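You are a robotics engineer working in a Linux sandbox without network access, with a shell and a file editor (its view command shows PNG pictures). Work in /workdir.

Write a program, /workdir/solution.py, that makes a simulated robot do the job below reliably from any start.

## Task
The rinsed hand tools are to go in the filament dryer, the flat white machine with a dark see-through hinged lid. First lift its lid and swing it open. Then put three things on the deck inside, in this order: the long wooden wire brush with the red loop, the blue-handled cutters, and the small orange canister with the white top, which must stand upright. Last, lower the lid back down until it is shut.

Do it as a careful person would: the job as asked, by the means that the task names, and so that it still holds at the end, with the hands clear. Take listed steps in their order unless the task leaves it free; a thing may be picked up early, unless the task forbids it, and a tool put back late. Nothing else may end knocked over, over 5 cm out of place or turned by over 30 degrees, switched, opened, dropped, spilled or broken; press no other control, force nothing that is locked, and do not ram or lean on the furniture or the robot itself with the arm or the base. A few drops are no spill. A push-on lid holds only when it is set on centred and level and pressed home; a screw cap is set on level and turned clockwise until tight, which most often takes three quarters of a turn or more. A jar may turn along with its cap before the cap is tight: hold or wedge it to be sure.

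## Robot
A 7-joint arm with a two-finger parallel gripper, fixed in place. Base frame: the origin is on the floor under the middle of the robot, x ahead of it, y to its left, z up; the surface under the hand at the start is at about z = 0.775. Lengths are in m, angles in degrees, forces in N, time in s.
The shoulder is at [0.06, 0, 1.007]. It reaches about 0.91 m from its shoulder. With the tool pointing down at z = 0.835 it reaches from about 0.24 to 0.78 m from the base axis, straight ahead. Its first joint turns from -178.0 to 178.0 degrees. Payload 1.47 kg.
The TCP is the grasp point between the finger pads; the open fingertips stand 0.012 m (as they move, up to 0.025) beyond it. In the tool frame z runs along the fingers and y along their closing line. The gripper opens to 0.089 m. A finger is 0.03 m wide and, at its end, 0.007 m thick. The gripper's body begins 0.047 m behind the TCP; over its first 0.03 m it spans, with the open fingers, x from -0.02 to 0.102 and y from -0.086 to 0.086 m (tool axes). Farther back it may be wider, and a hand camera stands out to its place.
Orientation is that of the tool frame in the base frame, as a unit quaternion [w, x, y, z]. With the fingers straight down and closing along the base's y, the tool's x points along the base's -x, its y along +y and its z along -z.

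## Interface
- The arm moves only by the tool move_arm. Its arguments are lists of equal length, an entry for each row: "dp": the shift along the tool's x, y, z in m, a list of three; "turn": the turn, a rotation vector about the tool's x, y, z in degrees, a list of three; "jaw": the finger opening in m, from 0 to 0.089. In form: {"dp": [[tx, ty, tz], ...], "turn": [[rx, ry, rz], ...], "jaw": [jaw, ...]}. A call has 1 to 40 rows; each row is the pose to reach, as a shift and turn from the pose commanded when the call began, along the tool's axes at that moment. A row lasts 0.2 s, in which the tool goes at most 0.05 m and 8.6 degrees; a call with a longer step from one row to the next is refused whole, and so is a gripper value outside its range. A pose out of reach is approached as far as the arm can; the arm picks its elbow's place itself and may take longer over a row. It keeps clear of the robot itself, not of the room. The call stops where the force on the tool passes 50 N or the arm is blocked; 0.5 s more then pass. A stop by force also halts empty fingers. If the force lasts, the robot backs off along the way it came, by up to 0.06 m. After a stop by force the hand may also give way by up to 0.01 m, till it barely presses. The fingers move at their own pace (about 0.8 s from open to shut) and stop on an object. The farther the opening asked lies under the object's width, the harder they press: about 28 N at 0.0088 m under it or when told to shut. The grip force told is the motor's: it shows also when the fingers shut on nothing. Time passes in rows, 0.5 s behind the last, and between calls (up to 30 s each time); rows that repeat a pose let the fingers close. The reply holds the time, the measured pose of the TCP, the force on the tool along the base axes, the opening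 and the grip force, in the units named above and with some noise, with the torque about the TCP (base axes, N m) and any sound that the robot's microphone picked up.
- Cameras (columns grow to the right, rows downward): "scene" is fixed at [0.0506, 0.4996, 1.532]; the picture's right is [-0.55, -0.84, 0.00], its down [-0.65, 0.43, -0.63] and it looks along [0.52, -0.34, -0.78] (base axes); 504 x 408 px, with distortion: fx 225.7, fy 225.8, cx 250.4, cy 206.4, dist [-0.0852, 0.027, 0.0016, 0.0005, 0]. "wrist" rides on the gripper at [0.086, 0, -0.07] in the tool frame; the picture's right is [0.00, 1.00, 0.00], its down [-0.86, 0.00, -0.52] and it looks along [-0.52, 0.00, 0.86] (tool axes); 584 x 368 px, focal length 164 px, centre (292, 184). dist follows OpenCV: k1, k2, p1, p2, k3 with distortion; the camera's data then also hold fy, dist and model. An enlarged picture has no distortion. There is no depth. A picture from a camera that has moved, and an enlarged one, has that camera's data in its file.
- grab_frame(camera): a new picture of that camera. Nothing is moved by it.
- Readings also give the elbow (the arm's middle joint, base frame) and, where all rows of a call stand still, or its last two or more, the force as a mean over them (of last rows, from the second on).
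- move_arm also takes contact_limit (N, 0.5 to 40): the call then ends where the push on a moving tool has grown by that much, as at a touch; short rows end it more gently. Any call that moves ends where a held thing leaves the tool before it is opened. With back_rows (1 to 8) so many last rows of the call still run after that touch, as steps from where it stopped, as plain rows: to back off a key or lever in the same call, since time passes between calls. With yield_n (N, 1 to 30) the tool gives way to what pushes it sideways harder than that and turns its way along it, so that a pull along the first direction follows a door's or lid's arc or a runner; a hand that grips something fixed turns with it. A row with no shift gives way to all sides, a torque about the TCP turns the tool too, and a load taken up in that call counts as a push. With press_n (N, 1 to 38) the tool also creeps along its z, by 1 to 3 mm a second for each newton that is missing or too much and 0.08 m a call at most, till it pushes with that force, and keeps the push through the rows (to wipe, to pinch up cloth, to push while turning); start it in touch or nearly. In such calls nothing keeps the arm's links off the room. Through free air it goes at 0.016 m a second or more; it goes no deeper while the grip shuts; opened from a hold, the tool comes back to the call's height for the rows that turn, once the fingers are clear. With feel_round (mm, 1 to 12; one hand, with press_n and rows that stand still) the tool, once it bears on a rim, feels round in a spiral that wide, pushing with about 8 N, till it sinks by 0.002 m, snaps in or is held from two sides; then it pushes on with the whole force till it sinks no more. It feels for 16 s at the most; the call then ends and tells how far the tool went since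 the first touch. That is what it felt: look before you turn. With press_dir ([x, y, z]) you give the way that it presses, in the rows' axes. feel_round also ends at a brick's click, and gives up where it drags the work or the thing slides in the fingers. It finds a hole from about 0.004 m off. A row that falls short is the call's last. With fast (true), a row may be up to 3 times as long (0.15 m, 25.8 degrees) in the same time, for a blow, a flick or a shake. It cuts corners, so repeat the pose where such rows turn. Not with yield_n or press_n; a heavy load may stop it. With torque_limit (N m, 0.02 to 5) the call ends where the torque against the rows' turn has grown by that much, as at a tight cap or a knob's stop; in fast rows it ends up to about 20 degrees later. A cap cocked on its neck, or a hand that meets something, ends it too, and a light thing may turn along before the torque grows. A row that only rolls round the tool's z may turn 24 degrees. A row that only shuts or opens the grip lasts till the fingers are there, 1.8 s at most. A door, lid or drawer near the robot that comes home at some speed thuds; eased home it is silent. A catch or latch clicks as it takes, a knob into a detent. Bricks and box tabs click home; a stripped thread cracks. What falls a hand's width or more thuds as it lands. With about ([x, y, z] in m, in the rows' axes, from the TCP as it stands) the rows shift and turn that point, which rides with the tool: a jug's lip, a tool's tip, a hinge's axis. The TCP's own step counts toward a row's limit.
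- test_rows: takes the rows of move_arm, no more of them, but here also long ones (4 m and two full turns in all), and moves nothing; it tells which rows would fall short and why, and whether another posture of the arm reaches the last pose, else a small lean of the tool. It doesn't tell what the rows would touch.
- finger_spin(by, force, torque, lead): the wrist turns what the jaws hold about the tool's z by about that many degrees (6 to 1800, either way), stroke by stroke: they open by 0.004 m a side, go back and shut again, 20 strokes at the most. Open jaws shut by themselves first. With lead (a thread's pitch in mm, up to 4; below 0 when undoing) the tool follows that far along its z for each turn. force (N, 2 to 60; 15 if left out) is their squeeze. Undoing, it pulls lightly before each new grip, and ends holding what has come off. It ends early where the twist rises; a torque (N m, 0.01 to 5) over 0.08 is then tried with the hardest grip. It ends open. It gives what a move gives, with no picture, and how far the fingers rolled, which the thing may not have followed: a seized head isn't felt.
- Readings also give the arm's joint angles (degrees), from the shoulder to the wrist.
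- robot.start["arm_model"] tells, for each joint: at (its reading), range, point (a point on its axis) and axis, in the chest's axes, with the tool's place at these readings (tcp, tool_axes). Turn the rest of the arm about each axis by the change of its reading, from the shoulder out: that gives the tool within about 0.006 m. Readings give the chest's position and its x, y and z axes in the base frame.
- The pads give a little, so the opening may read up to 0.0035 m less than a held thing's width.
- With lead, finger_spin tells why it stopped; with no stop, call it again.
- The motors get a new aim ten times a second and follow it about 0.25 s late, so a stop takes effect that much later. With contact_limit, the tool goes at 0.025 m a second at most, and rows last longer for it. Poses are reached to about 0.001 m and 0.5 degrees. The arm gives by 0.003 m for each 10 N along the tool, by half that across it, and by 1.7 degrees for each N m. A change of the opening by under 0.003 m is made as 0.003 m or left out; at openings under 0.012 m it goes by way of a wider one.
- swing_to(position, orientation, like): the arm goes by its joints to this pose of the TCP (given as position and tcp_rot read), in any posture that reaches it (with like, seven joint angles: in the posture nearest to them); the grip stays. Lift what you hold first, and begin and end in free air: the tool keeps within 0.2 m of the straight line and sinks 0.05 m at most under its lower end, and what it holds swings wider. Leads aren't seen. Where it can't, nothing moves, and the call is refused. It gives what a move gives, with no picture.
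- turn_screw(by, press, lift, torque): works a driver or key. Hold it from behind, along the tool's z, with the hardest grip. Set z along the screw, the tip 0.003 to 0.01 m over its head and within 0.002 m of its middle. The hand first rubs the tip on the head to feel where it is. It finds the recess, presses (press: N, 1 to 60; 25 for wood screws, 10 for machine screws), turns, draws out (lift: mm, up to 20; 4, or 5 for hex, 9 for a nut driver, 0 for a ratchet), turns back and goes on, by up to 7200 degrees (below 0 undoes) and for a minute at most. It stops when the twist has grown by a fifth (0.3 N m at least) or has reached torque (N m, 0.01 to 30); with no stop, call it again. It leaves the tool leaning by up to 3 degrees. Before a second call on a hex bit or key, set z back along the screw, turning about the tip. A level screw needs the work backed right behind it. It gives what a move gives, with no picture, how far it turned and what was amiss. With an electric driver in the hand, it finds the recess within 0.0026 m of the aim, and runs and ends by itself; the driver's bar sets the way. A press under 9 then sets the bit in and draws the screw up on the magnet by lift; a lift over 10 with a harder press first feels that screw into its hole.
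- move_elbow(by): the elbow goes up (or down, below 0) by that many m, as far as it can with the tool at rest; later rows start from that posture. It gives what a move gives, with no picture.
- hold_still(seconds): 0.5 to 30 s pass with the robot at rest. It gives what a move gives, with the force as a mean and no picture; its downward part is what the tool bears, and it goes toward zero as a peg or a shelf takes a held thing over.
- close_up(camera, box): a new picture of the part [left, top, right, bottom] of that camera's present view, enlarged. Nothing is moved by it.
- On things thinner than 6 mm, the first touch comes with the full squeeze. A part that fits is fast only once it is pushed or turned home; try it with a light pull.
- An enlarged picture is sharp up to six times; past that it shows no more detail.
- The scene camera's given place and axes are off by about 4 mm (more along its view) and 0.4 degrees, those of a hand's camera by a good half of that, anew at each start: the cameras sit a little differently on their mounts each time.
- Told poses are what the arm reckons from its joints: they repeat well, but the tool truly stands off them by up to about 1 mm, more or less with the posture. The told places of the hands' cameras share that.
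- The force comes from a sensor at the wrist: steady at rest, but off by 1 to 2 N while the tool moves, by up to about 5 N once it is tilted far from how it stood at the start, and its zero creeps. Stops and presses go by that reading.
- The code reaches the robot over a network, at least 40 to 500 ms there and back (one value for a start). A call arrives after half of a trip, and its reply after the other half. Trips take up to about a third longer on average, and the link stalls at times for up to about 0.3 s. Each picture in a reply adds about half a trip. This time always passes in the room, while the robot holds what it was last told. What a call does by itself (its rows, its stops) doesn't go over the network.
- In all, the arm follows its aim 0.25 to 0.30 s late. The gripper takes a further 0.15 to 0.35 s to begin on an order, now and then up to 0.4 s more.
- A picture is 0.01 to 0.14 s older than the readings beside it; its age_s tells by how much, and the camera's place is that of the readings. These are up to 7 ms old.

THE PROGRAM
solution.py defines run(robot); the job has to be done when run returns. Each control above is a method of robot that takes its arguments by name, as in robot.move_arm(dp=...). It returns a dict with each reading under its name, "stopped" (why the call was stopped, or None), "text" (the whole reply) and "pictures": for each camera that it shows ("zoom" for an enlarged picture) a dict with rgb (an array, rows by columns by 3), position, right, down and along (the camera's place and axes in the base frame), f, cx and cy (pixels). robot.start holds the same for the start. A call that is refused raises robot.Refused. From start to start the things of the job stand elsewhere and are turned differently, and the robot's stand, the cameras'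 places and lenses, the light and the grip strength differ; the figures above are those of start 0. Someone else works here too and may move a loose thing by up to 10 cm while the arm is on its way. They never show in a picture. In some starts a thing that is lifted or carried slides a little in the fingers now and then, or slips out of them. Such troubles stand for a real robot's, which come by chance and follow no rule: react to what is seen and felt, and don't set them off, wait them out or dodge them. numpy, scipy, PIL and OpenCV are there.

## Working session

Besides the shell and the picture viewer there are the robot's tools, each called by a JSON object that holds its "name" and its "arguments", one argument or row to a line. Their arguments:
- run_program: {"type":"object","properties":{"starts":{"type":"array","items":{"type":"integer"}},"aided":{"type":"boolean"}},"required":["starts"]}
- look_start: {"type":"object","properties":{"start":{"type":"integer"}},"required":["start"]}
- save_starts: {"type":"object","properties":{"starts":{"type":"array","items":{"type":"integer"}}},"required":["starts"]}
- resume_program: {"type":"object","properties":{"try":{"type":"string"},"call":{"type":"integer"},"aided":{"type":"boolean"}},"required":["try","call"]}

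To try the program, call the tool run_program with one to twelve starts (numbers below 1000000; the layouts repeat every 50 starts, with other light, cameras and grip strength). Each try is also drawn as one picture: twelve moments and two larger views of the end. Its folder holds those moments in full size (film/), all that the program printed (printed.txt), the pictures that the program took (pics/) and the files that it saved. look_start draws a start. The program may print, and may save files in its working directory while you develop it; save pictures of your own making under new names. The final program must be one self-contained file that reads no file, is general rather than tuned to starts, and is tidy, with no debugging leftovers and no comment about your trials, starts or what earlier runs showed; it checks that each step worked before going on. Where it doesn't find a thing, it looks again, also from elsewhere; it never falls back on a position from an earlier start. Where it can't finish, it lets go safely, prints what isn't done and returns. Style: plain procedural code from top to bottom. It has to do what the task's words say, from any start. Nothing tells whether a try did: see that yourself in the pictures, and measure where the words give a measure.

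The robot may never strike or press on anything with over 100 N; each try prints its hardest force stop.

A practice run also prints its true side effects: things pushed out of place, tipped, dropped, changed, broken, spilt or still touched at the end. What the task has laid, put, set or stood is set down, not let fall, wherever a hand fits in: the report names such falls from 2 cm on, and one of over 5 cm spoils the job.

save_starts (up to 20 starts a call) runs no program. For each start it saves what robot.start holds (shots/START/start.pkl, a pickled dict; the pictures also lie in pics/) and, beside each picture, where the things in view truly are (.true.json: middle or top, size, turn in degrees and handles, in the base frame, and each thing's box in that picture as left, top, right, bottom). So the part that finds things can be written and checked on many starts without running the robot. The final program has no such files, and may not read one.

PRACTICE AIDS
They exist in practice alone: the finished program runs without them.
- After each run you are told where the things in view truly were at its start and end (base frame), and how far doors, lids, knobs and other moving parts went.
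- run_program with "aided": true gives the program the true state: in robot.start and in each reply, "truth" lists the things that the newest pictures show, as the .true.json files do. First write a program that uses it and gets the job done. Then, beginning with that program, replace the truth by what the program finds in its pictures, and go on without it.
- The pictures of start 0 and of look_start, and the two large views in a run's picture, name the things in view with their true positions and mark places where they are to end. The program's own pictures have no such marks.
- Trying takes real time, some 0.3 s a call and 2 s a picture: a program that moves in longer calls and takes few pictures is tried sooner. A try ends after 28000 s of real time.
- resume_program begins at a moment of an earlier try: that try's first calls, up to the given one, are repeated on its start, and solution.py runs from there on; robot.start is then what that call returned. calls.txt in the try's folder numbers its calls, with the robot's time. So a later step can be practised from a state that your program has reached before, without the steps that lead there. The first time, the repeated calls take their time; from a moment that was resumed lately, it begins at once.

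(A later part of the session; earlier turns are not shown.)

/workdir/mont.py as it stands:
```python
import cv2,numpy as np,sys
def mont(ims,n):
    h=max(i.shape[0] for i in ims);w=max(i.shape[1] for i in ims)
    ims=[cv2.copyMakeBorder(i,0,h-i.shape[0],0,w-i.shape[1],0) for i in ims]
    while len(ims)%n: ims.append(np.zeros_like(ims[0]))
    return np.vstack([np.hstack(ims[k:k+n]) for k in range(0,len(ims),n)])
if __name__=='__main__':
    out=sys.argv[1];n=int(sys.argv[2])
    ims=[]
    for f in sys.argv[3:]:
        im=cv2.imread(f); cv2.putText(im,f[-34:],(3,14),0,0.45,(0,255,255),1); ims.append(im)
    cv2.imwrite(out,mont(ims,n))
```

View /workdir/v/m1.png

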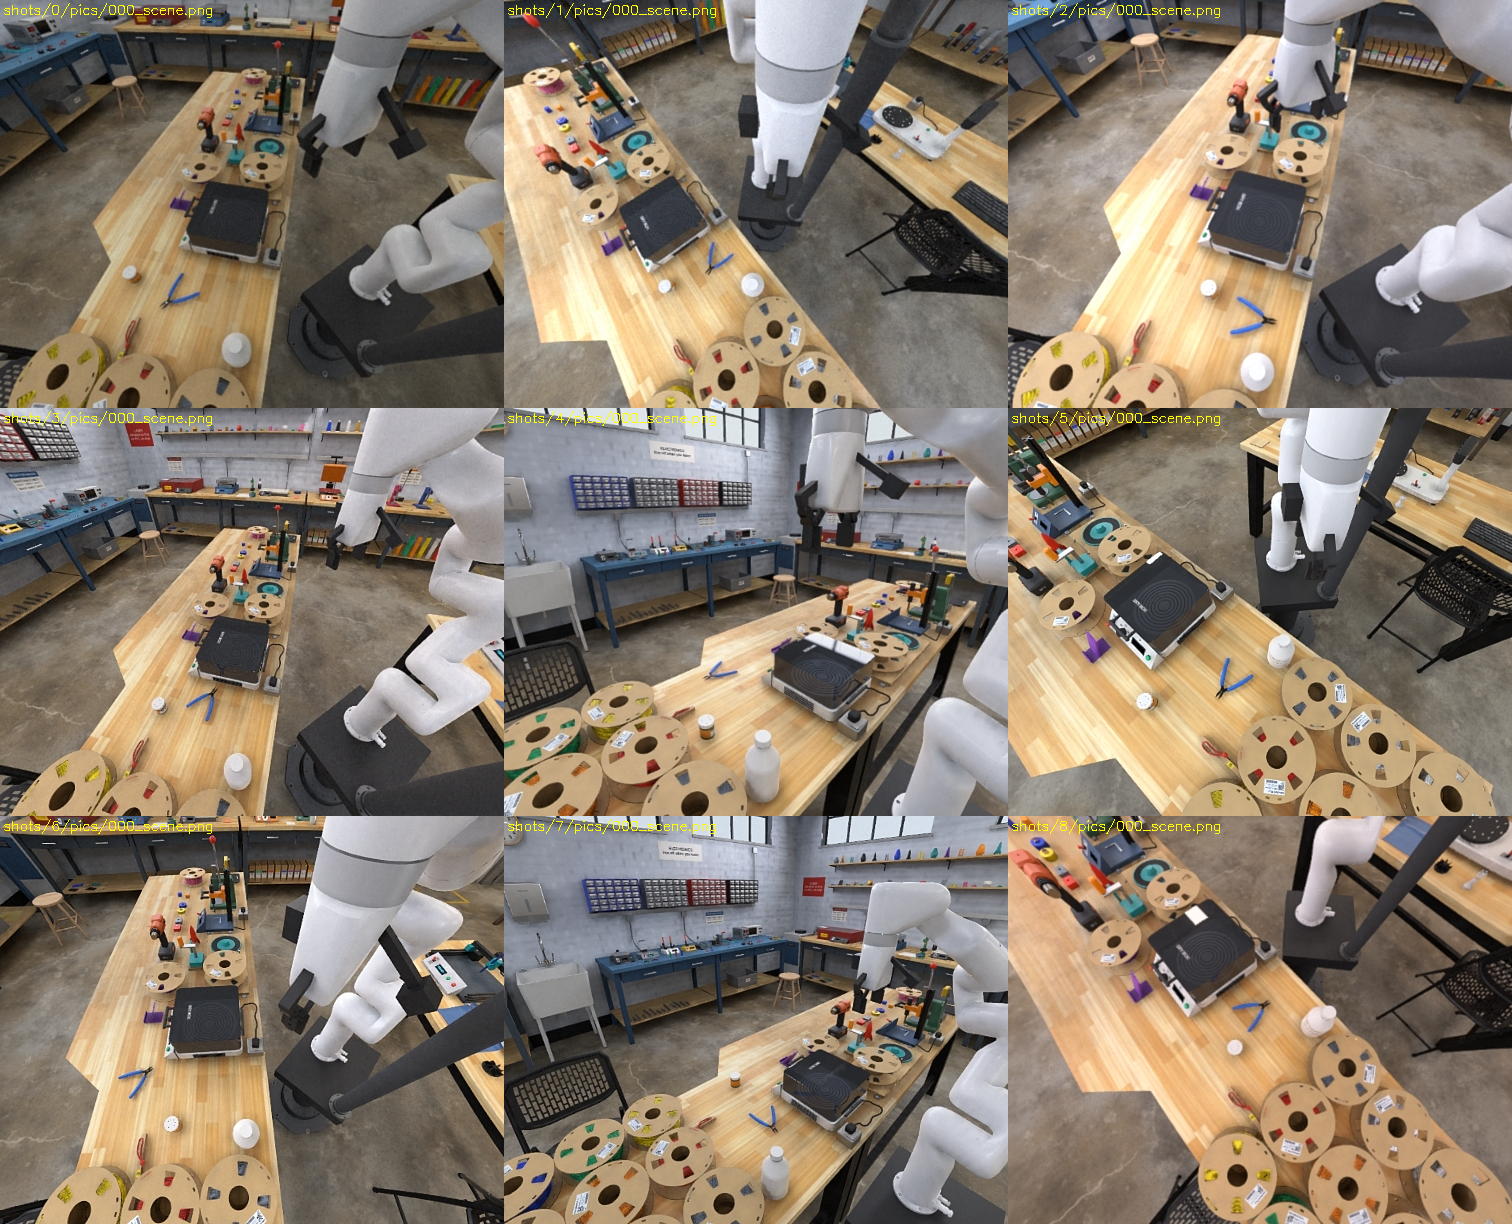

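View /workdir/v/m2.png

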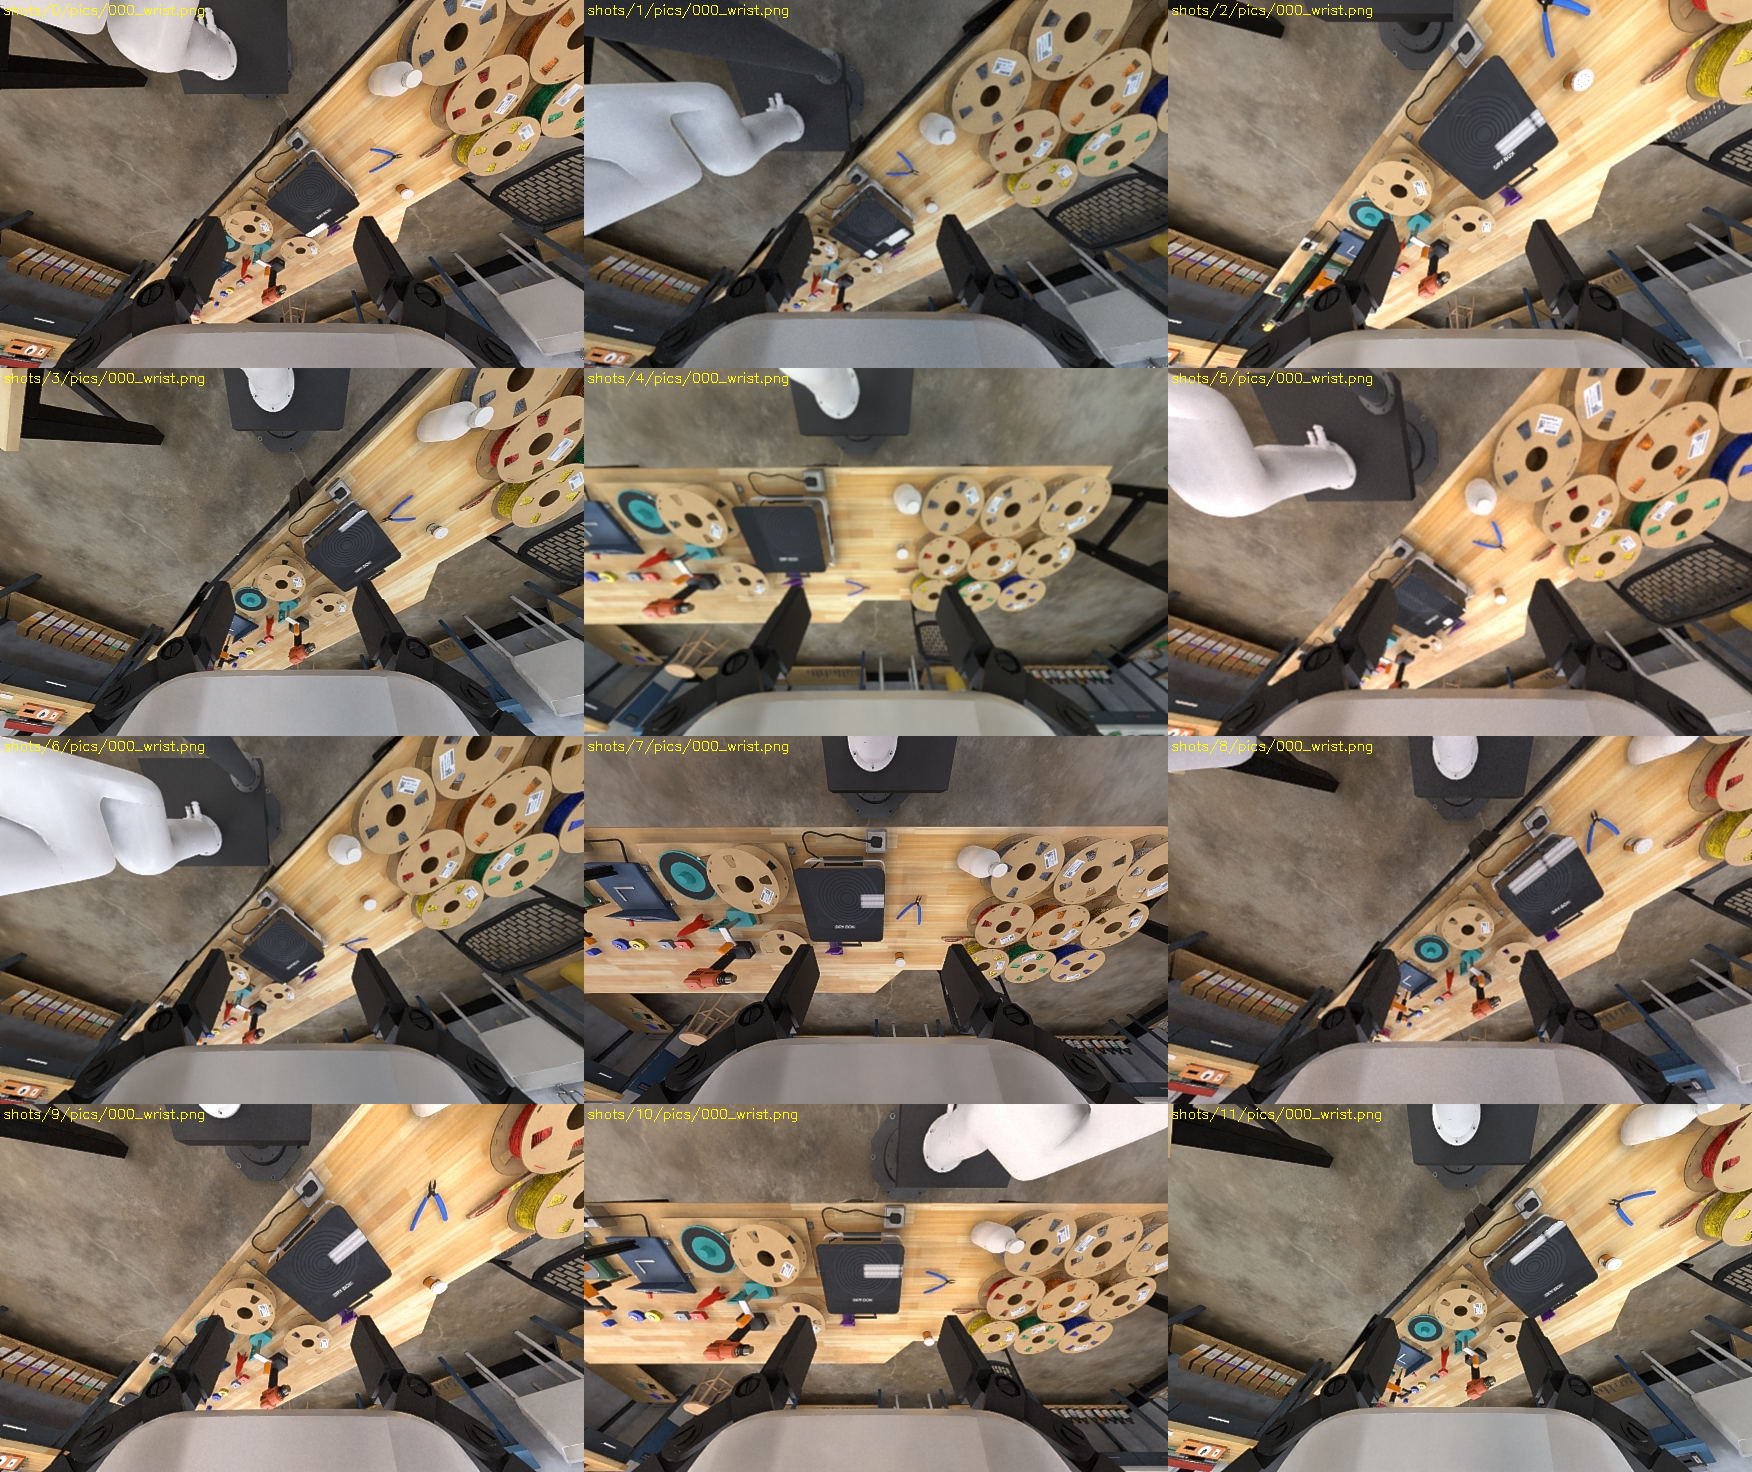

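```bash
cd /workdir; cat > tab.py <<'E'
import json,pickle,numpy as np,os
def truth(i):
    T={}
    for c in('scene','wrist'):
        for t in json.load(open(f'shots/{i}/pics/000_{c}.true.json'))['things']:
            T.setdefault(t['name'],t); T[t['name']].setdefault('cams',[]).append(c[0])
    return T
if __name__=='__main__':
  for i in range(50):
    if not os.path.exists(f'shots/{i}'): continue
    s=pickle.load(open(f'shots/{i}/start.pkl','rb'))
    T=truth(i)
    L=T['filament dryer lid'];p=np.array(L['pivot']);h=np.array(L['handles'][0]);u=(h-p)[:2];yaw=np.degrees(np.arctan2(u[1],u[0]));yaw=round(yaw/5)*5
    c,sn=np.cos(np.radians(yaw)),np.sin(np.radians(yaw));R=np.array([[c,sn],[-sn,c]])
    f=lambda q:np.round(R@(np.array(q[:2])-p[:2]),3)
    o=f'{i:2d} piv {p[:2]} yaw {yaw} base {f([0,0])} '
    for n,k in(('brass brush','B'),('flush cutters','C'),('spent desiccant canister','K')):
        if n in T: o+=f"{k} {f(T[n]['centre'])} y{(T[n]['yaw']-yaw+180)%360-180:.0f} r{np.hypot(T[n]['centre'][0]-.06,T[n]['centre'][1]):.2f} "
        else: o+=k+' none '
    print(o,'cam',np.round(s['pictures']['scene']['position'],2),'j1',s['joint angles'][0])
E
python3 tab.py; python3 - <<'E'
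import sys;sys.path.insert(0,'/workdir')
from tab import *
seen={}
for i in range(40):
    for n,t in truth(i).items():
        if n not in seen: seen[n]=1; print(i,t)
E
```

```text
 0 piv [0.406 0.208] yaw 45 base [-0.434  0.14 ] B [0.339 0.484] y0 r0.83 C [0.267 0.275] y-34 r0.68 K [0.417 0.263] y88 r0.83  cam [0.05 0.5  1.53] j1 54.1
 1 piv [0.335 0.208] yaw 45 base [-0.384  0.09 ] B [0.339 0.484] y0 r0.81 C [0.082 0.221] y-68 r0.46 K [0.264 0.211] y147 r0.63  cam [0.05 0.5  1.53] j1 96.1
 2 piv [0.335 0.208] yaw 45 base [-0.384  0.09 ] B [0.339 0.484] y0 r0.81 C [0.052 0.302] y98 r0.47 K [0.202 0.25 ] y133 r0.58  cam [0.05 0.5  1.53] j1 35.1
 3 piv [0.441 0.172] yaw 45 base [-0.433  0.19 ] B [0.34  0.484] y0 r0.80 C [0.168 0.214] y162 r0.56 K [0.34  0.278] y-83 r0.74  cam [0.05 0.5  1.53] j1 84.0
 4 piv [ 0.334 -0.19 ] yaw 0 base [-0.334  0.19 ] B [0.339 0.484] y0 r0.68 C [0.471 0.214] y2 r0.75 K [0.226 0.405] y-22 r0.54  cam [0.05 0.5  1.37] j1 64.8
 5 piv [0.406 0.137] yaw 45 base [-0.384  0.19 ] B [0.339 0.484] y0 r0.76 C [0.175 0.31 ] y-85 r0.54 K [0.373 0.193] y113 r0.72  cam [0.22 0.65 1.53] j1 82.1
 6 piv [0.371 0.172] yaw 45 base [-0.384  0.141] B [0.34  0.484] y0 r0.78 C [0.381 0.206] y128 r0.73 K [0.239 0.359] y56 r0.64  cam [0.05 0.5  1.53] j1 79.1
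 7 piv [ 0.334 -0.09 ] yaw 0 base [-0.334  0.09 ] B [0.339 0.484] y0 r0.73 C [0.203 0.265] y74 r0.51 K [0.439 0.205] y74 r0.72  cam [0.05 0.65 1.53] j1 78.2
 8 piv [0.335 0.208] yaw 45 base [-0.384  0.09 ] B [0.339 0.484] y0 r0.81 C [0.12  0.263] y84 r0.51 K [0.246 0.301] y-117 r0.64  cam [0.22 0.65 1.37] j1 94.2
 9 piv [0.371 0.172] yaw 45 base [-0.384  0.141] B [0.34  0.484] y0 r0.78 C [0.236 0.338] y63 r0.63 K [0.476 0.218] y177 r0.83  cam [0.05 0.5  1.53] j1 69.6
10 piv [ 0.284 -0.24 ] yaw 0 base [-0.284  0.24 ] B [0.339 0.484] y0 r0.61 C [0.219 0.297] y3 r0.45 K [0.489 0.291] y158 r0.71  cam [0.4  0.5  1.37] j1 -34.8
11 piv [0.371 0.173] yaw 45 base [-0.385  0.14 ] B [0.339 0.484] y0 r0.78 C [0.172 0.339] y124 r0.57 K [0.322 0.203] y10 r0.67  cam [0.05 0.65 1.53] j1 81.1
12 piv [ 0.284 -0.54 ] yaw 0 base [-0.284  0.54 ] B [0.339 0.484] y0 r0.57 C [0.002 0.258] y-172 r0.36 K [0.511 0.34 ] y99 r0.76  cam [0.05 0.65 1.53] j1 -53.6
13 piv [ 0.334 -0.19 ] yaw 0 base [-0.334  0.19 ] B [0.339 0.484] y0 r0.68 C [0.118 0.242] y12 r0.40 K [0.485 0.325] y-62 r0.77  cam [0.22 0.5  1.37] j1 85.8
14 piv [0.406 0.208] yaw 45 base [-0.434  0.14 ] B [0.339 0.484] y0 r0.83 C [0.161 0.332] y-109 r0.60 K [0.349 0.305] y-54 r0.77  cam [ 0.4  -0.5   1.53] j1 100.7
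15 piv [0.406 0.137] yaw 45 base [-0.384  0.19 ] B [0.339 0.484] y0 r0.76 C [-0.022  0.251] y-92 r0.34 K [0.202 0.335] y62 r0.58  cam [ 0.22 -0.65  1.37] j1 -102.8
16 piv [ 0.334 -0.14 ] yaw 0 base [-0.334  0.14 ] B [0.339 0.484] y0 r0.70 C [0.295 0.275] y-15 r0.58 K [0.511 0.219] y128 r0.79  cam [0.05 0.5  1.37] j1 44.6
17 piv [0.371 0.173] yaw 45 base [-0.385  0.14 ] B [0.339 0.484] y0 r0.78 C [0.313 0.243] y-58 r0.67 K [0.147 0.361] y12 r0.56  cam [0.05 0.65 1.53] j1 95.2
18 piv [0.406 0.137] yaw 45 base [-0.384  0.19 ] B [0.339 0.484] y0 r0.76 C [0.084 0.278] y103 r0.45 K [0.282 0.33 ] y-152 r0.65  cam [0.05 0.65 1.53] j1 58.2
19 piv [ 0.334 -0.14 ] yaw 0 base [-0.334  0.14 ] B [0.339 0.484] y0 r0.70 C [0.055 0.266] y-114 r0.35 K [0.465 0.197] y71 r0.74  cam [0.05 0.5  1.53] j1 -16.7
20 piv [ 0.334 -0.14 ] yaw 0 base [-0.334  0.14 ] B [0.339 0.484] y0 r0.70 C [0.116 0.278] y-121 r0.41 K [0.266 0.361] y58 r0.58  cam [0.05 0.65 1.37] j1 -48.7
21 piv [0.406 0.137] yaw 45 base [-0.384  0.19 ] B [0.339 0.484] y0 r0.76 C [0.233 0.221] y-145 r0.58 K [0.479 0.261] y-16 r0.83  cam [0.05 0.5  1.37] j1 34.5
22 piv [ 0.334 -0.09 ] yaw 0 base [-0.334  0.09 ] B [0.339 0.484] y0 r0.73 C [0.297 0.264] y-115 r0.60 K [0.502 0.212] y36 r0.79  cam [0.05 0.65 1.37] j1 43.6
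23 piv [ 0.334 -0.14 ] yaw 0 base [-0.334  0.14 ] B [0.339 0.484] y0 r0.70 C [0.37  0.217] y-114 r0.65 K [0.511 0.327] y-152 r0.81  cam [0.22 0.65 1.37] j1 -110.3
24 piv [ 0.284 -0.24 ] yaw 0 base [-0.284  0.24 ] B [0.339 0.484] y0 r0.61 C [0.138 0.277] y61 r0.36 K [0.506 0.215] y-42 r0.73  cam [0.4  0.65 1.37] j1 -39.5
25 piv [ 0.284 -0.24 ] yaw 0 base [-0.284  0.24 ] B [0.339 0.484] y0 r0.61 C [0.258 0.316] y-167 r0.49 K [0.516 0.248] y15 r0.74  cam [0.05 0.5  1.37] j1 116.5
26 piv [0.335 0.208] yaw 45 base [-0.384  0.09 ] B [0.339 0.484] y0 r0.81 C [0.206 0.294] y-144 r0.60 K [0.345 0.199] y-119 r0.70  cam [0.05 0.65 1.53] j1 97.7
27 piv [0.441 0.172] yaw 45 base [-0.433  0.19 ] B [0.34  0.484] y0 r0.80 C [0.156 0.222] y-149 r0.55 K [0.424 0.342] y85 r0.84  cam [0.4  0.65 1.53] j1 70.5
28 piv [ 0.284 -0.54 ] yaw 0 base [-0.284  0.54 ] B [0.339 0.484] y0 r0.57 C [0.454 0.291] y9 r0.72 K [0.172 0.325] y-73 r0.45  cam [0.4  0.65 1.37] j1 -86.1
29 piv [0.371 0.172] yaw 45 base [-0.384  0.141] B [0.34  0.484] y0 r0.78 C [0.231 0.328] y40 r0.62 K [0.457 0.317] y-113 r0.83  cam [0.05 0.5  1.53] j1 93.0
30 piv [ 0.243 -0.37 ] yaw -45 base [-0.433  0.09 ] B [0.339 0.484] y0 r0.81 C [0.356 0.301] y-43 r0.77 K [0.178 0.273] y126 r0.59  cam [0.05 0.5  1.53] j1 -50.8
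31 piv [0.441 0.172] yaw 45 base [-0.433  0.19 ] B [0.34  0.484] y0 r0.80 C [0.185 0.291] y-91 r0.59 K [0.25  0.374] y-157 r0.68  cam [ 0.4  -0.5   1.53] j1 72.0
32 piv [0.371 0.172] yaw 45 base [-0.384  0.141] B [0.34  0.484] y0 r0.78 C [0.247 0.257] y163 r0.61 K [0.337 0.33 ] y163 r0.72  cam [0.4  0.65 1.53] j1 75.1
33 piv [ 0.284 -0.24 ] yaw 0 base [-0.284  0.24 ] B [0.339 0.484] y0 r0.61 C [0.494 0.281] y9 r0.72 K [0.168 0.347] y-74 r0.41  cam [0.4  0.65 1.37] j1 80.2
34 piv [0.406 0.137] yaw 45 base [-0.384  0.19 ] B [0.339 0.484] y0 r0.76 C [0.428 0.223] y109 r0.77 K [0.206 0.327] y13 r0.58  cam [0.05 0.5  1.53] j1 78.3
35 piv [0.335 0.208] yaw 45 base [-0.384  0.09 ] B [0.339 0.484] y0 r0.81 C [0.161 0.238] y-133 r0.54 K [0.296 0.26 ] y137 r0.67  cam [0.05 0.5  1.53] j1 75.5
36 piv [0.406 0.208] yaw 45 base [-0.434  0.14 ] B [0.339 0.484] y0 r0.83 C [0.414 0.18 ] y-152 r0.81 K [0.217 0.216] y-70 r0.62  cam [0.4  0.65 1.53] j1 80.2
37 piv [ 0.284 -0.24 ] yaw 0 base [-0.284  0.24 ] B [0.339 0.484] y0 r0.61 C [0.154 0.31 ] y42 r0.38 K [0.464 0.339] y-117 r0.70  cam [0.05 0.5  1.37] j1 75.4
38 piv [0.406 0.137] yaw 45 base [-0.384  0.19 ] B [0.339 0.484] y0 r0.76 C [0.412 0.235] y-98 r0.76 K [0.171 0.352] y174 r0.55  cam [0.05 0.65 1.37] j1 58.6
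39 piv [0.406 0.137] yaw 45 base [-0.384  0.19 ] B [0.339 0.484] y0 r0.76 C [0.205 0.274] y-27 r0.56 K [0.474 0.326] y22 r0.84  cam [0.22 0.65 1.53] j1 75.9
0 {'name': 'filament dryer lid', 'centre': [0.502, 0.304, 0.888], 'handles': [[0.607, 0.409, 0.887]], 'moves': 'turns', 'axis': [0.71, -0.71, 0.0], 'pivot': [0.406, 0.208, 0.827], 'now': -0.0, 'shut_open': [0.0, 100.0], 'box': [184, 181, 269, 257], 'cams': ['s', 'w']}
0 {'name': 'brass brush', 'centre': [0.304, 0.79, 0.788], 'size': [0.041, 0.208, 0.022], 'yaw': 45.0, 'tilt': 5, 'foot_top_z': [0.774, 0.802], 'box': [98, 315, 144, 394], 'cams': ['s', 'w']}
0 {'name': 'flush cutters', 'centre': [0.4, 0.591, 0.78], 'size': [0.061, 0.122, 0.01], 'yaw': 11.0, 'tilt': 0, 'foot_top_z': [0.775, 0.785], 'box': [160, 272, 185, 310], 'cams': ['s', 'w']}
0 {'name': 'spent desiccant canister', 'centre': [0.515, 0.689, 0.801], 'size': [0.045, 0.045, 0.052], 'yaw': 133.0, 'tilt': 0, 'foot_top_z': [0.775, 0.827], 'box': [122, 266, 142, 284], 'cams': ['s', 'w']}
1 {'name': 'isopropyl bottle cap', 'centre': [0.057, 0.498, 0.928], 'size': [0.034, 0.034, 0.016], 'yaw': 136.0, 'tilt': 0, 'foot_top_z': [0.92, 0.936], 'box': [243, 278, 254, 291], 'cams': ['s', 'w']}
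2 {'name': 'filament dryer plug', 'centre': [0.233, 0.247, 0.83], 'size': [0.028, 0.032, 0.026], 'yaw': 39.0, 'tilt': 0, 'foot_top_z': [0.817, 0.843], 'box': [292, 255, 304, 271], 'cams': ['s', 'w']}
2 {'name': 'filament dryer', 'centre': [0.442, 0.314, 0.808], 'size': [0.25, 0.311, 0.066], 'yaw': 135.0, 'tilt': 0, 'foot_top_z': [0.775, 0.841], 'box': [190, 187, 296, 271], 'cams': ['s', 'w']}
2 {'name': 'filament dryer cord', 'centre': [0.337, 0.143, 0.79], 'corners': [[0.249, 0.229, 0.832], [0.378, 0.079, 0.778], [0.41, 0.113, 0.782], [0.249, 0.229, 0.832]], 'top_z': 0.832, 'box': [293, 210, 315, 256], 'cams': ['s', 'w']}
5 {'name': 'isopropyl bottle', 'centre': [0.128, 0.428, 0.854], 'size': [0.076, 0.076, 0.158], 'yaw': 136.0, 'tilt': 0, 'foot_top_z': [0.775, 0.933], 'box': [259, 228, 287, 260], 'cams': ['s', 'w']}
12 {'name': 'flush cutters handle', 'centre': [0.334, -0.257, 0.78], 'moves': 'turns', 'axis': [0.0, 0.0, 1.0], 'pivot': [0.313, -0.315, 0.775], 'now': -0.0, 'shut_open': [0.0, 19.0], 'cams': ['s', 'w']}
```

```bash
cd /workdir; cat > lib.py <<'E'
import numpy as np, cv2, pickle
from scipy.spatial.transform import Rotation as Rot
def rot_of(r):
    w,x,y,z=r['tcp_rot']; return Rot.from_quat([x,y,z,w]).as_matrix()
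def quat_of(R):
    x,y,z,w=Rot.from_matrix(R).as_quat(); return [float(w),float(x),float(y),float(z)]
def rv(v): return Rot.from_rotvec(np.radians(v)).as_matrix()
def down(yaw):
    return rv([0,0,yaw])@np.diag([-1.,1,-1])
class S: pass
def init(robot):
    S.r=robot.start; S.p=np.array(S.r['position']); S.R=rot_of(S.r); S.jaw=0.089; S.n=0
def took(r,p=None,R=None):
    S.r=r
    if p is None or r['stopped']: S.p=np.array(r['position']); S.R=rot_of(r)
    else: S.p,S.R=p,R
    return r
def path(robot,poses,jaw=None,step=0.045,ang=8.,**kw):
    if jaw is not None: S.jaw=jaw
    rows=[];p0,R0=S.p,S.R
    for p,R in poses:
        p=np.array(p,float)
        w=Rot.from_matrix(R0.T@R).as_rotvec()
        n=max(1,int(np.ceil(max(np.linalg.norm(p-p0)/step,np.degrees(np.linalg.norm(w))/ang))))
        for k in range(1,n+1): rows.append((p0+(p-p0)*k/n,R0@Rot.from_rotvec(w*k/n).as_matrix()))
        p0,R0=p,R
    for a in range(0,len(rows),40):
        ch=rows[a:a+40]
        r=robot.move_arm(dp=[(S.R.T@(p-S.p)).tolist() for p,R in ch],turn=[np.degrees(Rot.from_matrix(S.R.T@R).as_rotvec()).tolist() for p,R in ch],jaw=[S.jaw]*len(ch),**kw)
        took(r,*ch[-1])
        if r['stopped']: print('STOP',r['text']);break
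    return r
def go(robot,p,R=None,**kw): return path(robot,[(p,S.R if R is None else R)],**kw)
def thing(r,name):
    for t in r['truth']:
        if t['name']==name: return t
def dframe(r):
    L=thing(r,'filament dryer lid');p=np.array(L['pivot']);a=L['axis'];yaw=round(np.degrees(np.arctan2(a[0],-a[1]))/5)*5
    D=rv([0,0,yaw]);o=np.array([p[0],p[1],0]);return o,D,yaw
def brief(r): return {k:v for k,v in r.items() if k not in('pictures','text','truth','chest axes','chest position')}
E
cat > e1.py <<'E'
def run(robot):
    init(robot)
    print(robot.start['truth'], dir(robot))
    o,D,yaw=dframe(robot.start)
    W=lambda *a:o+D@np.array(a)
    r=go(robot,W(.2,0,1.15),down(yaw)); print(r['text'],r.keys(),r['pictures'].keys())
    r=robot.close_up(camera='wrist',box=[146,0,438,184]);print(r['text'],r['pictures']['zoom'].keys(),{k:v for k,v in r['pictures']['zoom'].items() if k!='rgb'},r['pictures']['zoom']['rgb'].shape)
    r=go(robot,W(.36,0,1.05),down(yaw)); print(brief(r))
    r=robot.close_up(camera='wrist',box=[146,0,438,184])
    r=go(robot,W(.40,0,1.05),down(yaw+90)); print(brief(r))
    r=go(robot,W(.40,0,1.0),down(yaw+180)); print(brief(r))
    r=robot.close_up(camera='wrist',box=[146,60,438,244])
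    r=go(robot,W(.35,0.1,1.05),down(yaw+90)); print(brief(r))
    r=go(robot,W(.34,0.4,1.0),down(yaw+90)); print(brief(r))
    r=robot.close_up(camera='wrist',box=[146,0,438,184])
    r=go(robot,W(.34,0.30,.9),down(yaw+90)); print(brief(r))
    r=robot.close_up(camera='wrist',box=[146,60,438,244])
    r=robot.grab_frame(camera='scene');print(r['text'])
E
cat lib.py e1.py > solution.py
```

```text
(no output)
```

{"name": "run_program", "arguments": {
  "starts": [10],
  "aided": true
}}

```text
start 10: the program ran to its end; ended at 19 s after 13 calls; force stops 0; side effects: none; picture: runs/004_start10/film.png
truly, at the start (base frame, m): filament dryer lid middle [0.42, -0.24, 0.888], turned to -0.0 degrees (shut 0.0, open 100.0); brass brush middle [0.623, 0.244, 0.788], turned 0.0 degrees; flush cutters middle [0.503, 0.057, 0.78], turned 3.0 degrees; spent desiccant canister middle [0.773, 0.051, 0.801], turned 158.0 degrees; filament dryer plug middle [0.24, -0.14, 0.83], turned -6.0 degrees
truly, at the end (base frame, m): filament dryer lid middle [0.42, -0.24, 0.888], turned to -0.0 degrees (shut 0.0, open 100.0); brass brush middle [0.623, 0.244, 0.788], turned 0.0 degrees; flush cutters middle [0.503, 0.057, 0.78], turned 3.0 degrees; spent desiccant canister middle [0.773, 0.051, 0.801], turned 158.0 degrees; filament dryer start button middle [0.568, -0.142, 0.819], slid to -0.0 (shut 0.0, open 0.004); untrimmed phone stand middle [0.67, -0.32, 0.815], turned 90.0 degrees; flush cutters handle middle [0.453, 0.037, 0.78], turned to -0.0 degrees (shut 0.0, open 19.0); filament dryer middle [0.435, -0.24, 0.808], turned 90.0 degrees; yellow filament spool middle [0.728, 0.324, 0.808], turned -39.0 degrees; purple filament spool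 middle [0.635, -0.505, 0.808], turned 0.0 degrees
truly, parts that move: filament dryer lid turns from 0 (shut) to 100 (open) degrees: -0 at the start, -0 to -0 on the way, -0 at the end; filament dryer heat dial turns from 0 (shut) to 120 (open) degrees: 0 at the start, 0 to 0 on the way, 0 at the end; filament dryer power switch turns from 0 (shut) to 44 (open) degrees: -0 at the start, -0 to -0 on the way, -0 at the end; flush cutters handle turns from 0 (shut) to 19 (open) degrees: -0 at the start, -0 to -0 on the way, -0 at the end; filament dryer start button slides from 0 (shut) to 4 (open) mm: -0 at the start, -0 to -0 on the way, -0 at the end; spool winder crank turns from 0 (shut) to 360 (open) degrees: -0 at the start, -0 to -0 on the way, -0 at the end
'position': [0.6435, -0.2403, 1.05], 'tcp_rot': [-0.001, -0.001, 1.0, 0.0], 'wrist_force': [0.3, -0.1, -0.6], 'ft_torque': [0.0, 0.04, 0.0], 'gripper_width': 0.0889, 'finger_force': 0.1, 'joint angles': [-23.5, 35.9, 2.0, 53.1, -1.2, 91.1, 158.1], 'elbow': [0.257, -0.0842, 1.2142], "joints allow a turn about the tool's z of": [20.0, -350.0]}
{'stopped': None, 'clock': 8.2, 'position': [0.6714, -0.2397, 1.049], 'tcp_rot': [-0.001, -0.527, 0.85, 0.0], 'wrist_force': [0.0, 0.3, 0.2], 'ft_torque': [-0.06, 0.01, 0.0], 'gripper_width': 0.0889, 'finger_force': 0.1, 'joint angles': [-23.3, 51.5, 7.5, 26.5, -6.1, 102.1, 96.4], 'elbow': [0.3031, -0.0968, 1.1488], 'out of reach, approached as far as the arm can': 'row 9 (row 9: the arm is stretched; short by 0.003 m and 4.0 degrees)', "joints allow a turn about the tool's z of": [80.0, -270.0]}
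{'stopped': None, 'clock': 11.3, 'position': [0.6711, -0.2401, 1.0], 'tcp_rot': [0.0, 0.974, -0.227, 0.002], 'wrist_force': [-0.8, 0.2, 0.5], 'ft_torque': [-0.03, -0.09, 0.0], 'gripper_width': 0.0889, 'finger_force': 0.1, 'joint angles': [-30.2, 42.2, 17.1, 52.5, -11.4, 86.5, 9.5], 'elbow': [0.2701, -0.1041, 1.1899], "joints allow a turn about the tool's z of": [170.0, -190.0]}
{'stopped': None, 'clock': 14.6, 'position': [0.6708, -0.1295, 1.0484], 'tcp_rot': [-0.001, -0.526, 0.851, -0.001], 'wrist_force': [0.5, 0.2, -0.2], 'ft_torque': [-0.05, 0.05, 0.01], 'gripper_width': 0.0889, 'finger_force': 0.1, 'joint angles': [-15.5, 33.4, 6.2, 57.6, -3.6, 89.2, 106.4], 'elbow': [0.2591, -0.0488, 1.2232], "joints allow a turn about the tool's z of": [70.0, -300.0]}
{'stopped': None, 'clock': 16.1, 'position': [0.7289, 0.0022, 1.025], 'tcp_rot': [0.0, -0.528, 0.849, -0.002], 'wrist_force': [0.0, 0.0, -0.3], 'ft_torque': [-0.01, -0.02, 0.0], 'gripper_width': 0.0889, 'finger_force': 0.1, 'joint angles': [-1.1, 54.9, 5.7, 24.6, -4.8, 100.5, 117.6], 'elbow': [0.33, 0.0, 1.1329], 'out of reach, approached as far as the arm can': 'row 4 (row 4: the arm is stretched; short by 0.029 m and 0.0 degrees)', "joints allow a turn about the tool's z of": [60.0, -300.0]}
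{'stopped': None, 'clock': 18.8, 'position': [0.6852, -0.0867, 0.925], 'tcp_rot': [0.0, -0.527, 0.85, -0.001], 'wrist_force': [-0.2, -0.2, -0.3], 'ft_torque': [0.02, -0.04, 0.0], 'gripper_width': 0.0889, 'finger_force': 0.1, 'joint angles': [-10.8, 33.9, 4.2, 76.9, -2.6, 69.1, 109.9], 'elbow': [0.2639, -0.035, 1.221], "joints allow a turn about the tool's z of": [70.0, -310.0]}
taken
```

```bash
cd /workdir; cat runs/004_start10/printed.txt | head -40 | cut -c1-1500; cat runs/004_start10/calls.txt | cut -c1-200; ls runs/004_start10/*
```

```text
[{'name': 'filament dryer lid', 'centre': [0.42, -0.24, 0.888], 'handles': [[0.569, -0.24, 0.887]], 'moves': 'turns', 'axis': [0.0, -1.0, 0.0], 'pivot': [0.284, -0.24, 0.827], 'now': -0.0, 'shut_open': [0.0, 100.0]}, {'name': 'brass brush', 'centre': [0.623, 0.244, 0.788], 'size': [0.041, 0.208, 0.022], 'yaw': 0.0, 'tilt': 5, 'foot_top_z': [0.774, 0.802]}, {'name': 'flush cutters', 'centre': [0.503, 0.057, 0.78], 'size': [0.061, 0.122, 0.01], 'yaw': 3.0, 'tilt': 0, 'foot_top_z': [0.775, 0.785]}, {'name': 'spent desiccant canister', 'centre': [0.773, 0.051, 0.801], 'size': [0.045, 0.045, 0.052], 'yaw': 158.0, 'tilt': 0, 'foot_top_z': [0.775, 0.827]}, {'name': 'filament dryer plug', 'centre': [0.24, -0.14, 0.83], 'size': [0.028, 0.032, 0.026], 'yaw': -6.0, 'tilt': 0, 'foot_top_z': [0.817, 0.843]}] ['Refused', '__class__', '__delattr__', '__dict__', '__dir__', '__doc__', '__eq__', '__firstlineno__', '__format__', '__ge__', '__getattr__', '__getattribute__', '__getstate__', '__gt__', '__hash__', '__init__', '__init_subclass__', '__le__', '__lt__', '__module__', '__ne__', '__new__', '__reduce__', '__reduce_ex__', '__repr__', '__setattr__', '__sizeof__', '__static_attributes__', '__str__', '__subclasshook__', '__weakref__', '_answer',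 '_n', 'start']
clock: 2.6
position: [0.4831, -0.2406, 1.151]
tcp_rot: [0.001, 0.0, 1.0, 0.0]
wrist_force: [-0.1, 0.2, -0.4]
ft_torque: [-0.04, -0.01, -0.01]
gripper_width: 0.0889
finger_force: 0.0
joint angles: [-30.5, 4.3, 0.9, 81.5, 0.0, 94.1, 150.4]
elbow: [0.1251, -0.037, 1.2951]
joints allow a turn about the tool's z of: [20.0, -320.0]
chest position: [-0.0, 0.0, 1.0069]
chest axes: [[1.0, 0.0, 0.0], [0.0, 1.0, 0.0], [0.0, 0.0, 1.0]] dict_keys(['stopped', 'text', 'clock', 'position', 'tcp_rot', 'wrist_force', 'ft_torque', 'gripper_width', 'finger_force', 'joint angles', 'elbow', "joints allow a turn about the tool's z of", 'chest position', 'chest axes', 'truth', 'pictures']) dict_keys([])
2.00 times; it has an f, cx and cy of its own dict_keys(['position', 'right', 'down', 'along', 'f', 'cx', 'cy', 'age_s', 'rgb']) {'position': array([ 0.3978, -0.2403,  1.2222]), 'right': array([-1.e-03,  1.e+00,  2.e-04]), 'down': array([8.555e-01, 7.000e-04, 5.177e-01]), 'along': array([ 5.177e-01,  7.000e-04, -8.555e-01]), 'f': 327.9, 'cx': 292.0, 'cy': 368.0, 'age_s': 0.085} (368, 584, 3)
{'stopped': None, 'clock': 4.7, 'position': [0.6435, -0.2403, 1.05], 'tcp_rot': [-0.001, -0.001, 1.0, 0.0], 'wrist_force': [0.3, -0.1, -0.6], 'ft_torque': [0.0, 0.04, 0.0], 'gripper_width': 0.0889, 'finger_force': 0.1, 'joint angles': [-23.5, 35.9, 2.0, 53.1, -1.2, 91.1, 158.1], 'elbow': [0.257, -0.0842, 1.2142], "joints allow a turn about the tool's z of": [20.0, -350.0]}
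{'stopped': None, 'clock': 8.2, 'position': [0.6714, -0.2397, 1.049], 'tcp_rot': [-0.001, -0.527, 0.85, 0.0], 'wrist_force': [0.0, 0.3, 0.2], 'ft_torque': [-0.06, 0.01, 0.0], 'gripper_width': 0.0889, 'finger_force': 0.1, 'joint angles': [-23.3, 51.5, 7.5, 26.5, -6.1, 102.1, 96.4], 'elbow': [0.3031, -0.0968, 1.1488], 'out of reach, approached as far as the arm can': 'row 9 (row 9: the arm is stretched; short by 0.003 m and 4.0 degrees)', "joints allow a turn about the tool's z of": [80.0, -270.0]}
{'stopped': None, 'clock': 11.3, 'position': [0.6711, -0.2401, 1.0], 'tcp_rot': [0.0, 0.974, -0.227, 0.002], 'wrist_force': [-0.8, 0.2, 0.5], 'ft_torque': [-0.03, -0.09, 0.0], 'gripper_width': 0.0889, 'finger_force': 0.1, 'joint angles': [-30.2, 42.2, 17.1, 52.5, -11.4, 86.5, 9.5], 'elbow': [0.2701, -0.1041, 1.1899], "joints allow a turn about the tool's z of": [170.0, -190.0]}
{'stopped': None, 'clock': 14.6, 'position': [0.6708, -0.1295, 1.0484], 'tcp_rot': [-0.001, -0.526, 0.851, -0.001], 'wrist_force': [0.5, 0.2, -0.2], 'ft_torque': [-0.05, 0.05, 0.01], 'gripper_width': 0.0889, 'finger_force': 0.1, 'joint angles': [-15.5, 33.4, 6.2, 57.6, -3.6, 89.2, 106.4], 'elbow': [0.2591, -0.0488, 1.2232], "joints allow a turn about the tool's z of": [70.0, -300.0]}
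{'stopped': None, 'clock': 16.1, 'position': [0.7289, 0.0022, 1.025], 'tcp_rot': [0.0, -0.528, 0.849, -0.002], 'wrist_force': [0.0, 0.0, -0.3], 'ft_torque': [-0.01, -0.02, 0.0], 'gripper_width': 0.0889, 'finger_force': 0.1, 'joint angles': [-1.1, 54.9, 5.7, 24.6, -4.8, 100.5, 117.6], 'elbow': [0.33, 0.0, 1.1329], 'out of reach, approached as far as the arm can': 'row 4 (row 4: the arm is stretched; short by 0.029 m and 0.0 degrees)', "joints allow a turn about the tool's z of": [60.0, -300.0]}
{'stopped': None, 'clock': 18.8, 'position': [0.6852, -0.0867, 0.925], 'tcp_rot': [0.0, -0.527, 0.85, -0.001], 'wrist_force': [-0.2, -0.2, -0.3], 'ft_torque': [0.02, -0.04, 0.0], 'gripper_width': 0.0889, 'finger_force': 0.1, 'joint angles': [-10.8, 33.9, 4.2, 76.9, -2.6, 69.1, 109.9], 'elbow': [0.2639, -0.035, 1.221], "joints allow a turn about the tool's z of": [70.0, -310.0]}
taken
1 2.6 s move_arm
2 2.8 s close_up
3 4.7 s move_arm
4 4.9 s close_up
5 8.2 s move_arm
6 11.3 s move_arm
7 11.4 s close_up
8 14.6 s move_arm
9 16.1 s move_arm
10 16.3 s close_up
11 18.8 s move_arm
12 18.9 s close_up
13 19.2 s grab_frame
runs/004_start10/calls.txt
runs/004_start10/film.png
runs/004_start10/printed.txt
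runs/004_start10/solution.py

runs/004_start10/film:
00_0s.png
01_0s.png
02_8s.png
03_8s.png
04_8s.png
05_15s.png
06_15s.png
07_19s.png
08_19s.png
09_19s.png
10_19s.png
11_19s.png

runs/004_start10/pics:
000_scene.json
000_scene.png
000_wrist.json
000_wrist.png
002_zoom.json
002_zoom.png
004_zoom.json
004_zoom.png
008_zoom.json
008_zoom.png
012_zoom.json
012_zoom.png
014_zoom.json
014_zoom.png
015_scene.json
015_scene.png
```

View /workdir/runs/004_start10/film.png

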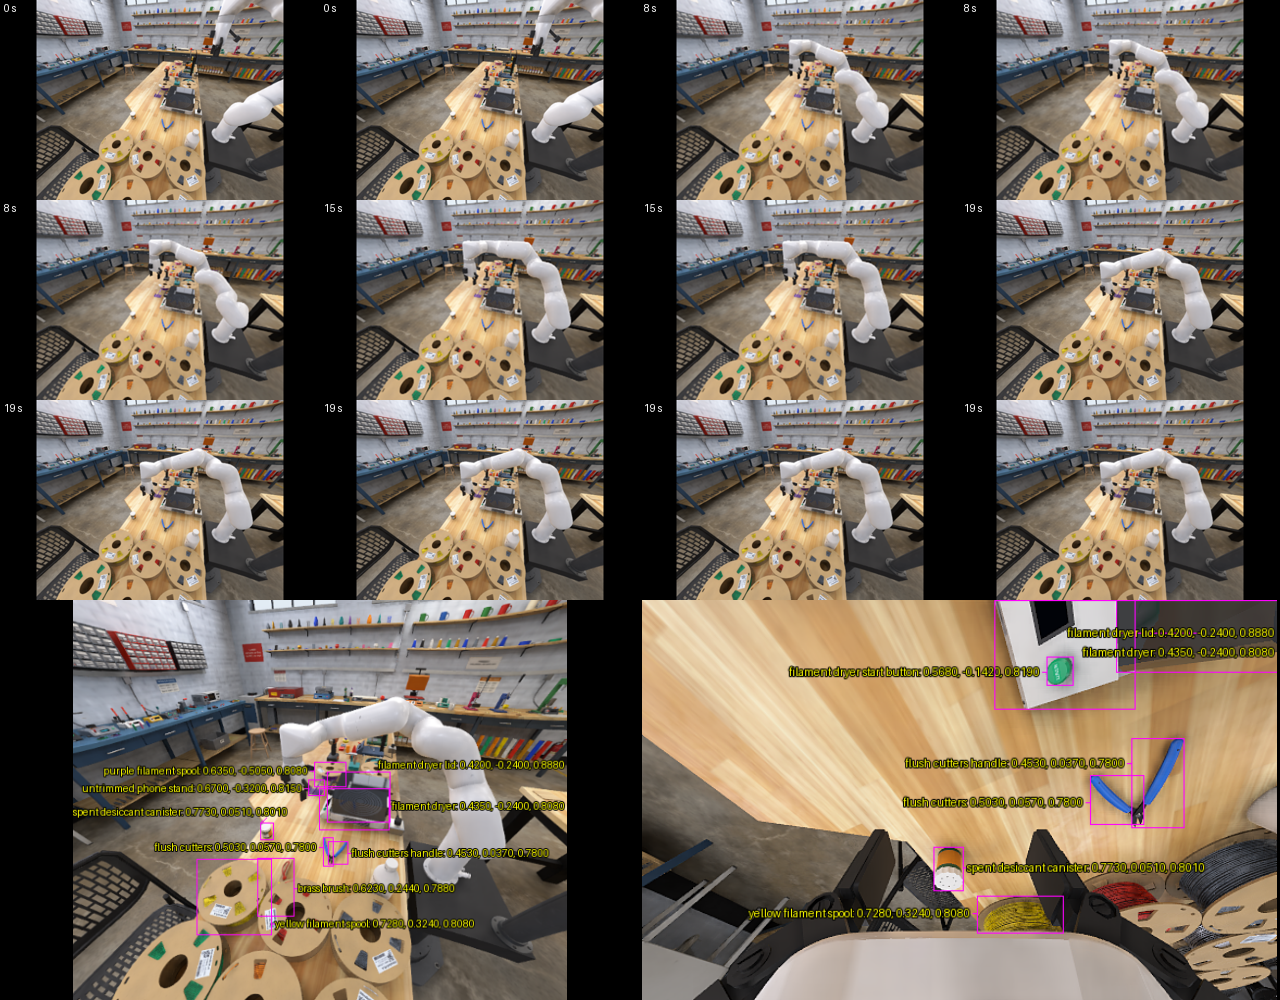

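```bash
cd /workdir; python3 mont.py v/m1.png 2 runs/004_start10/pics/*zoom.png
```

```text
(no output)
```

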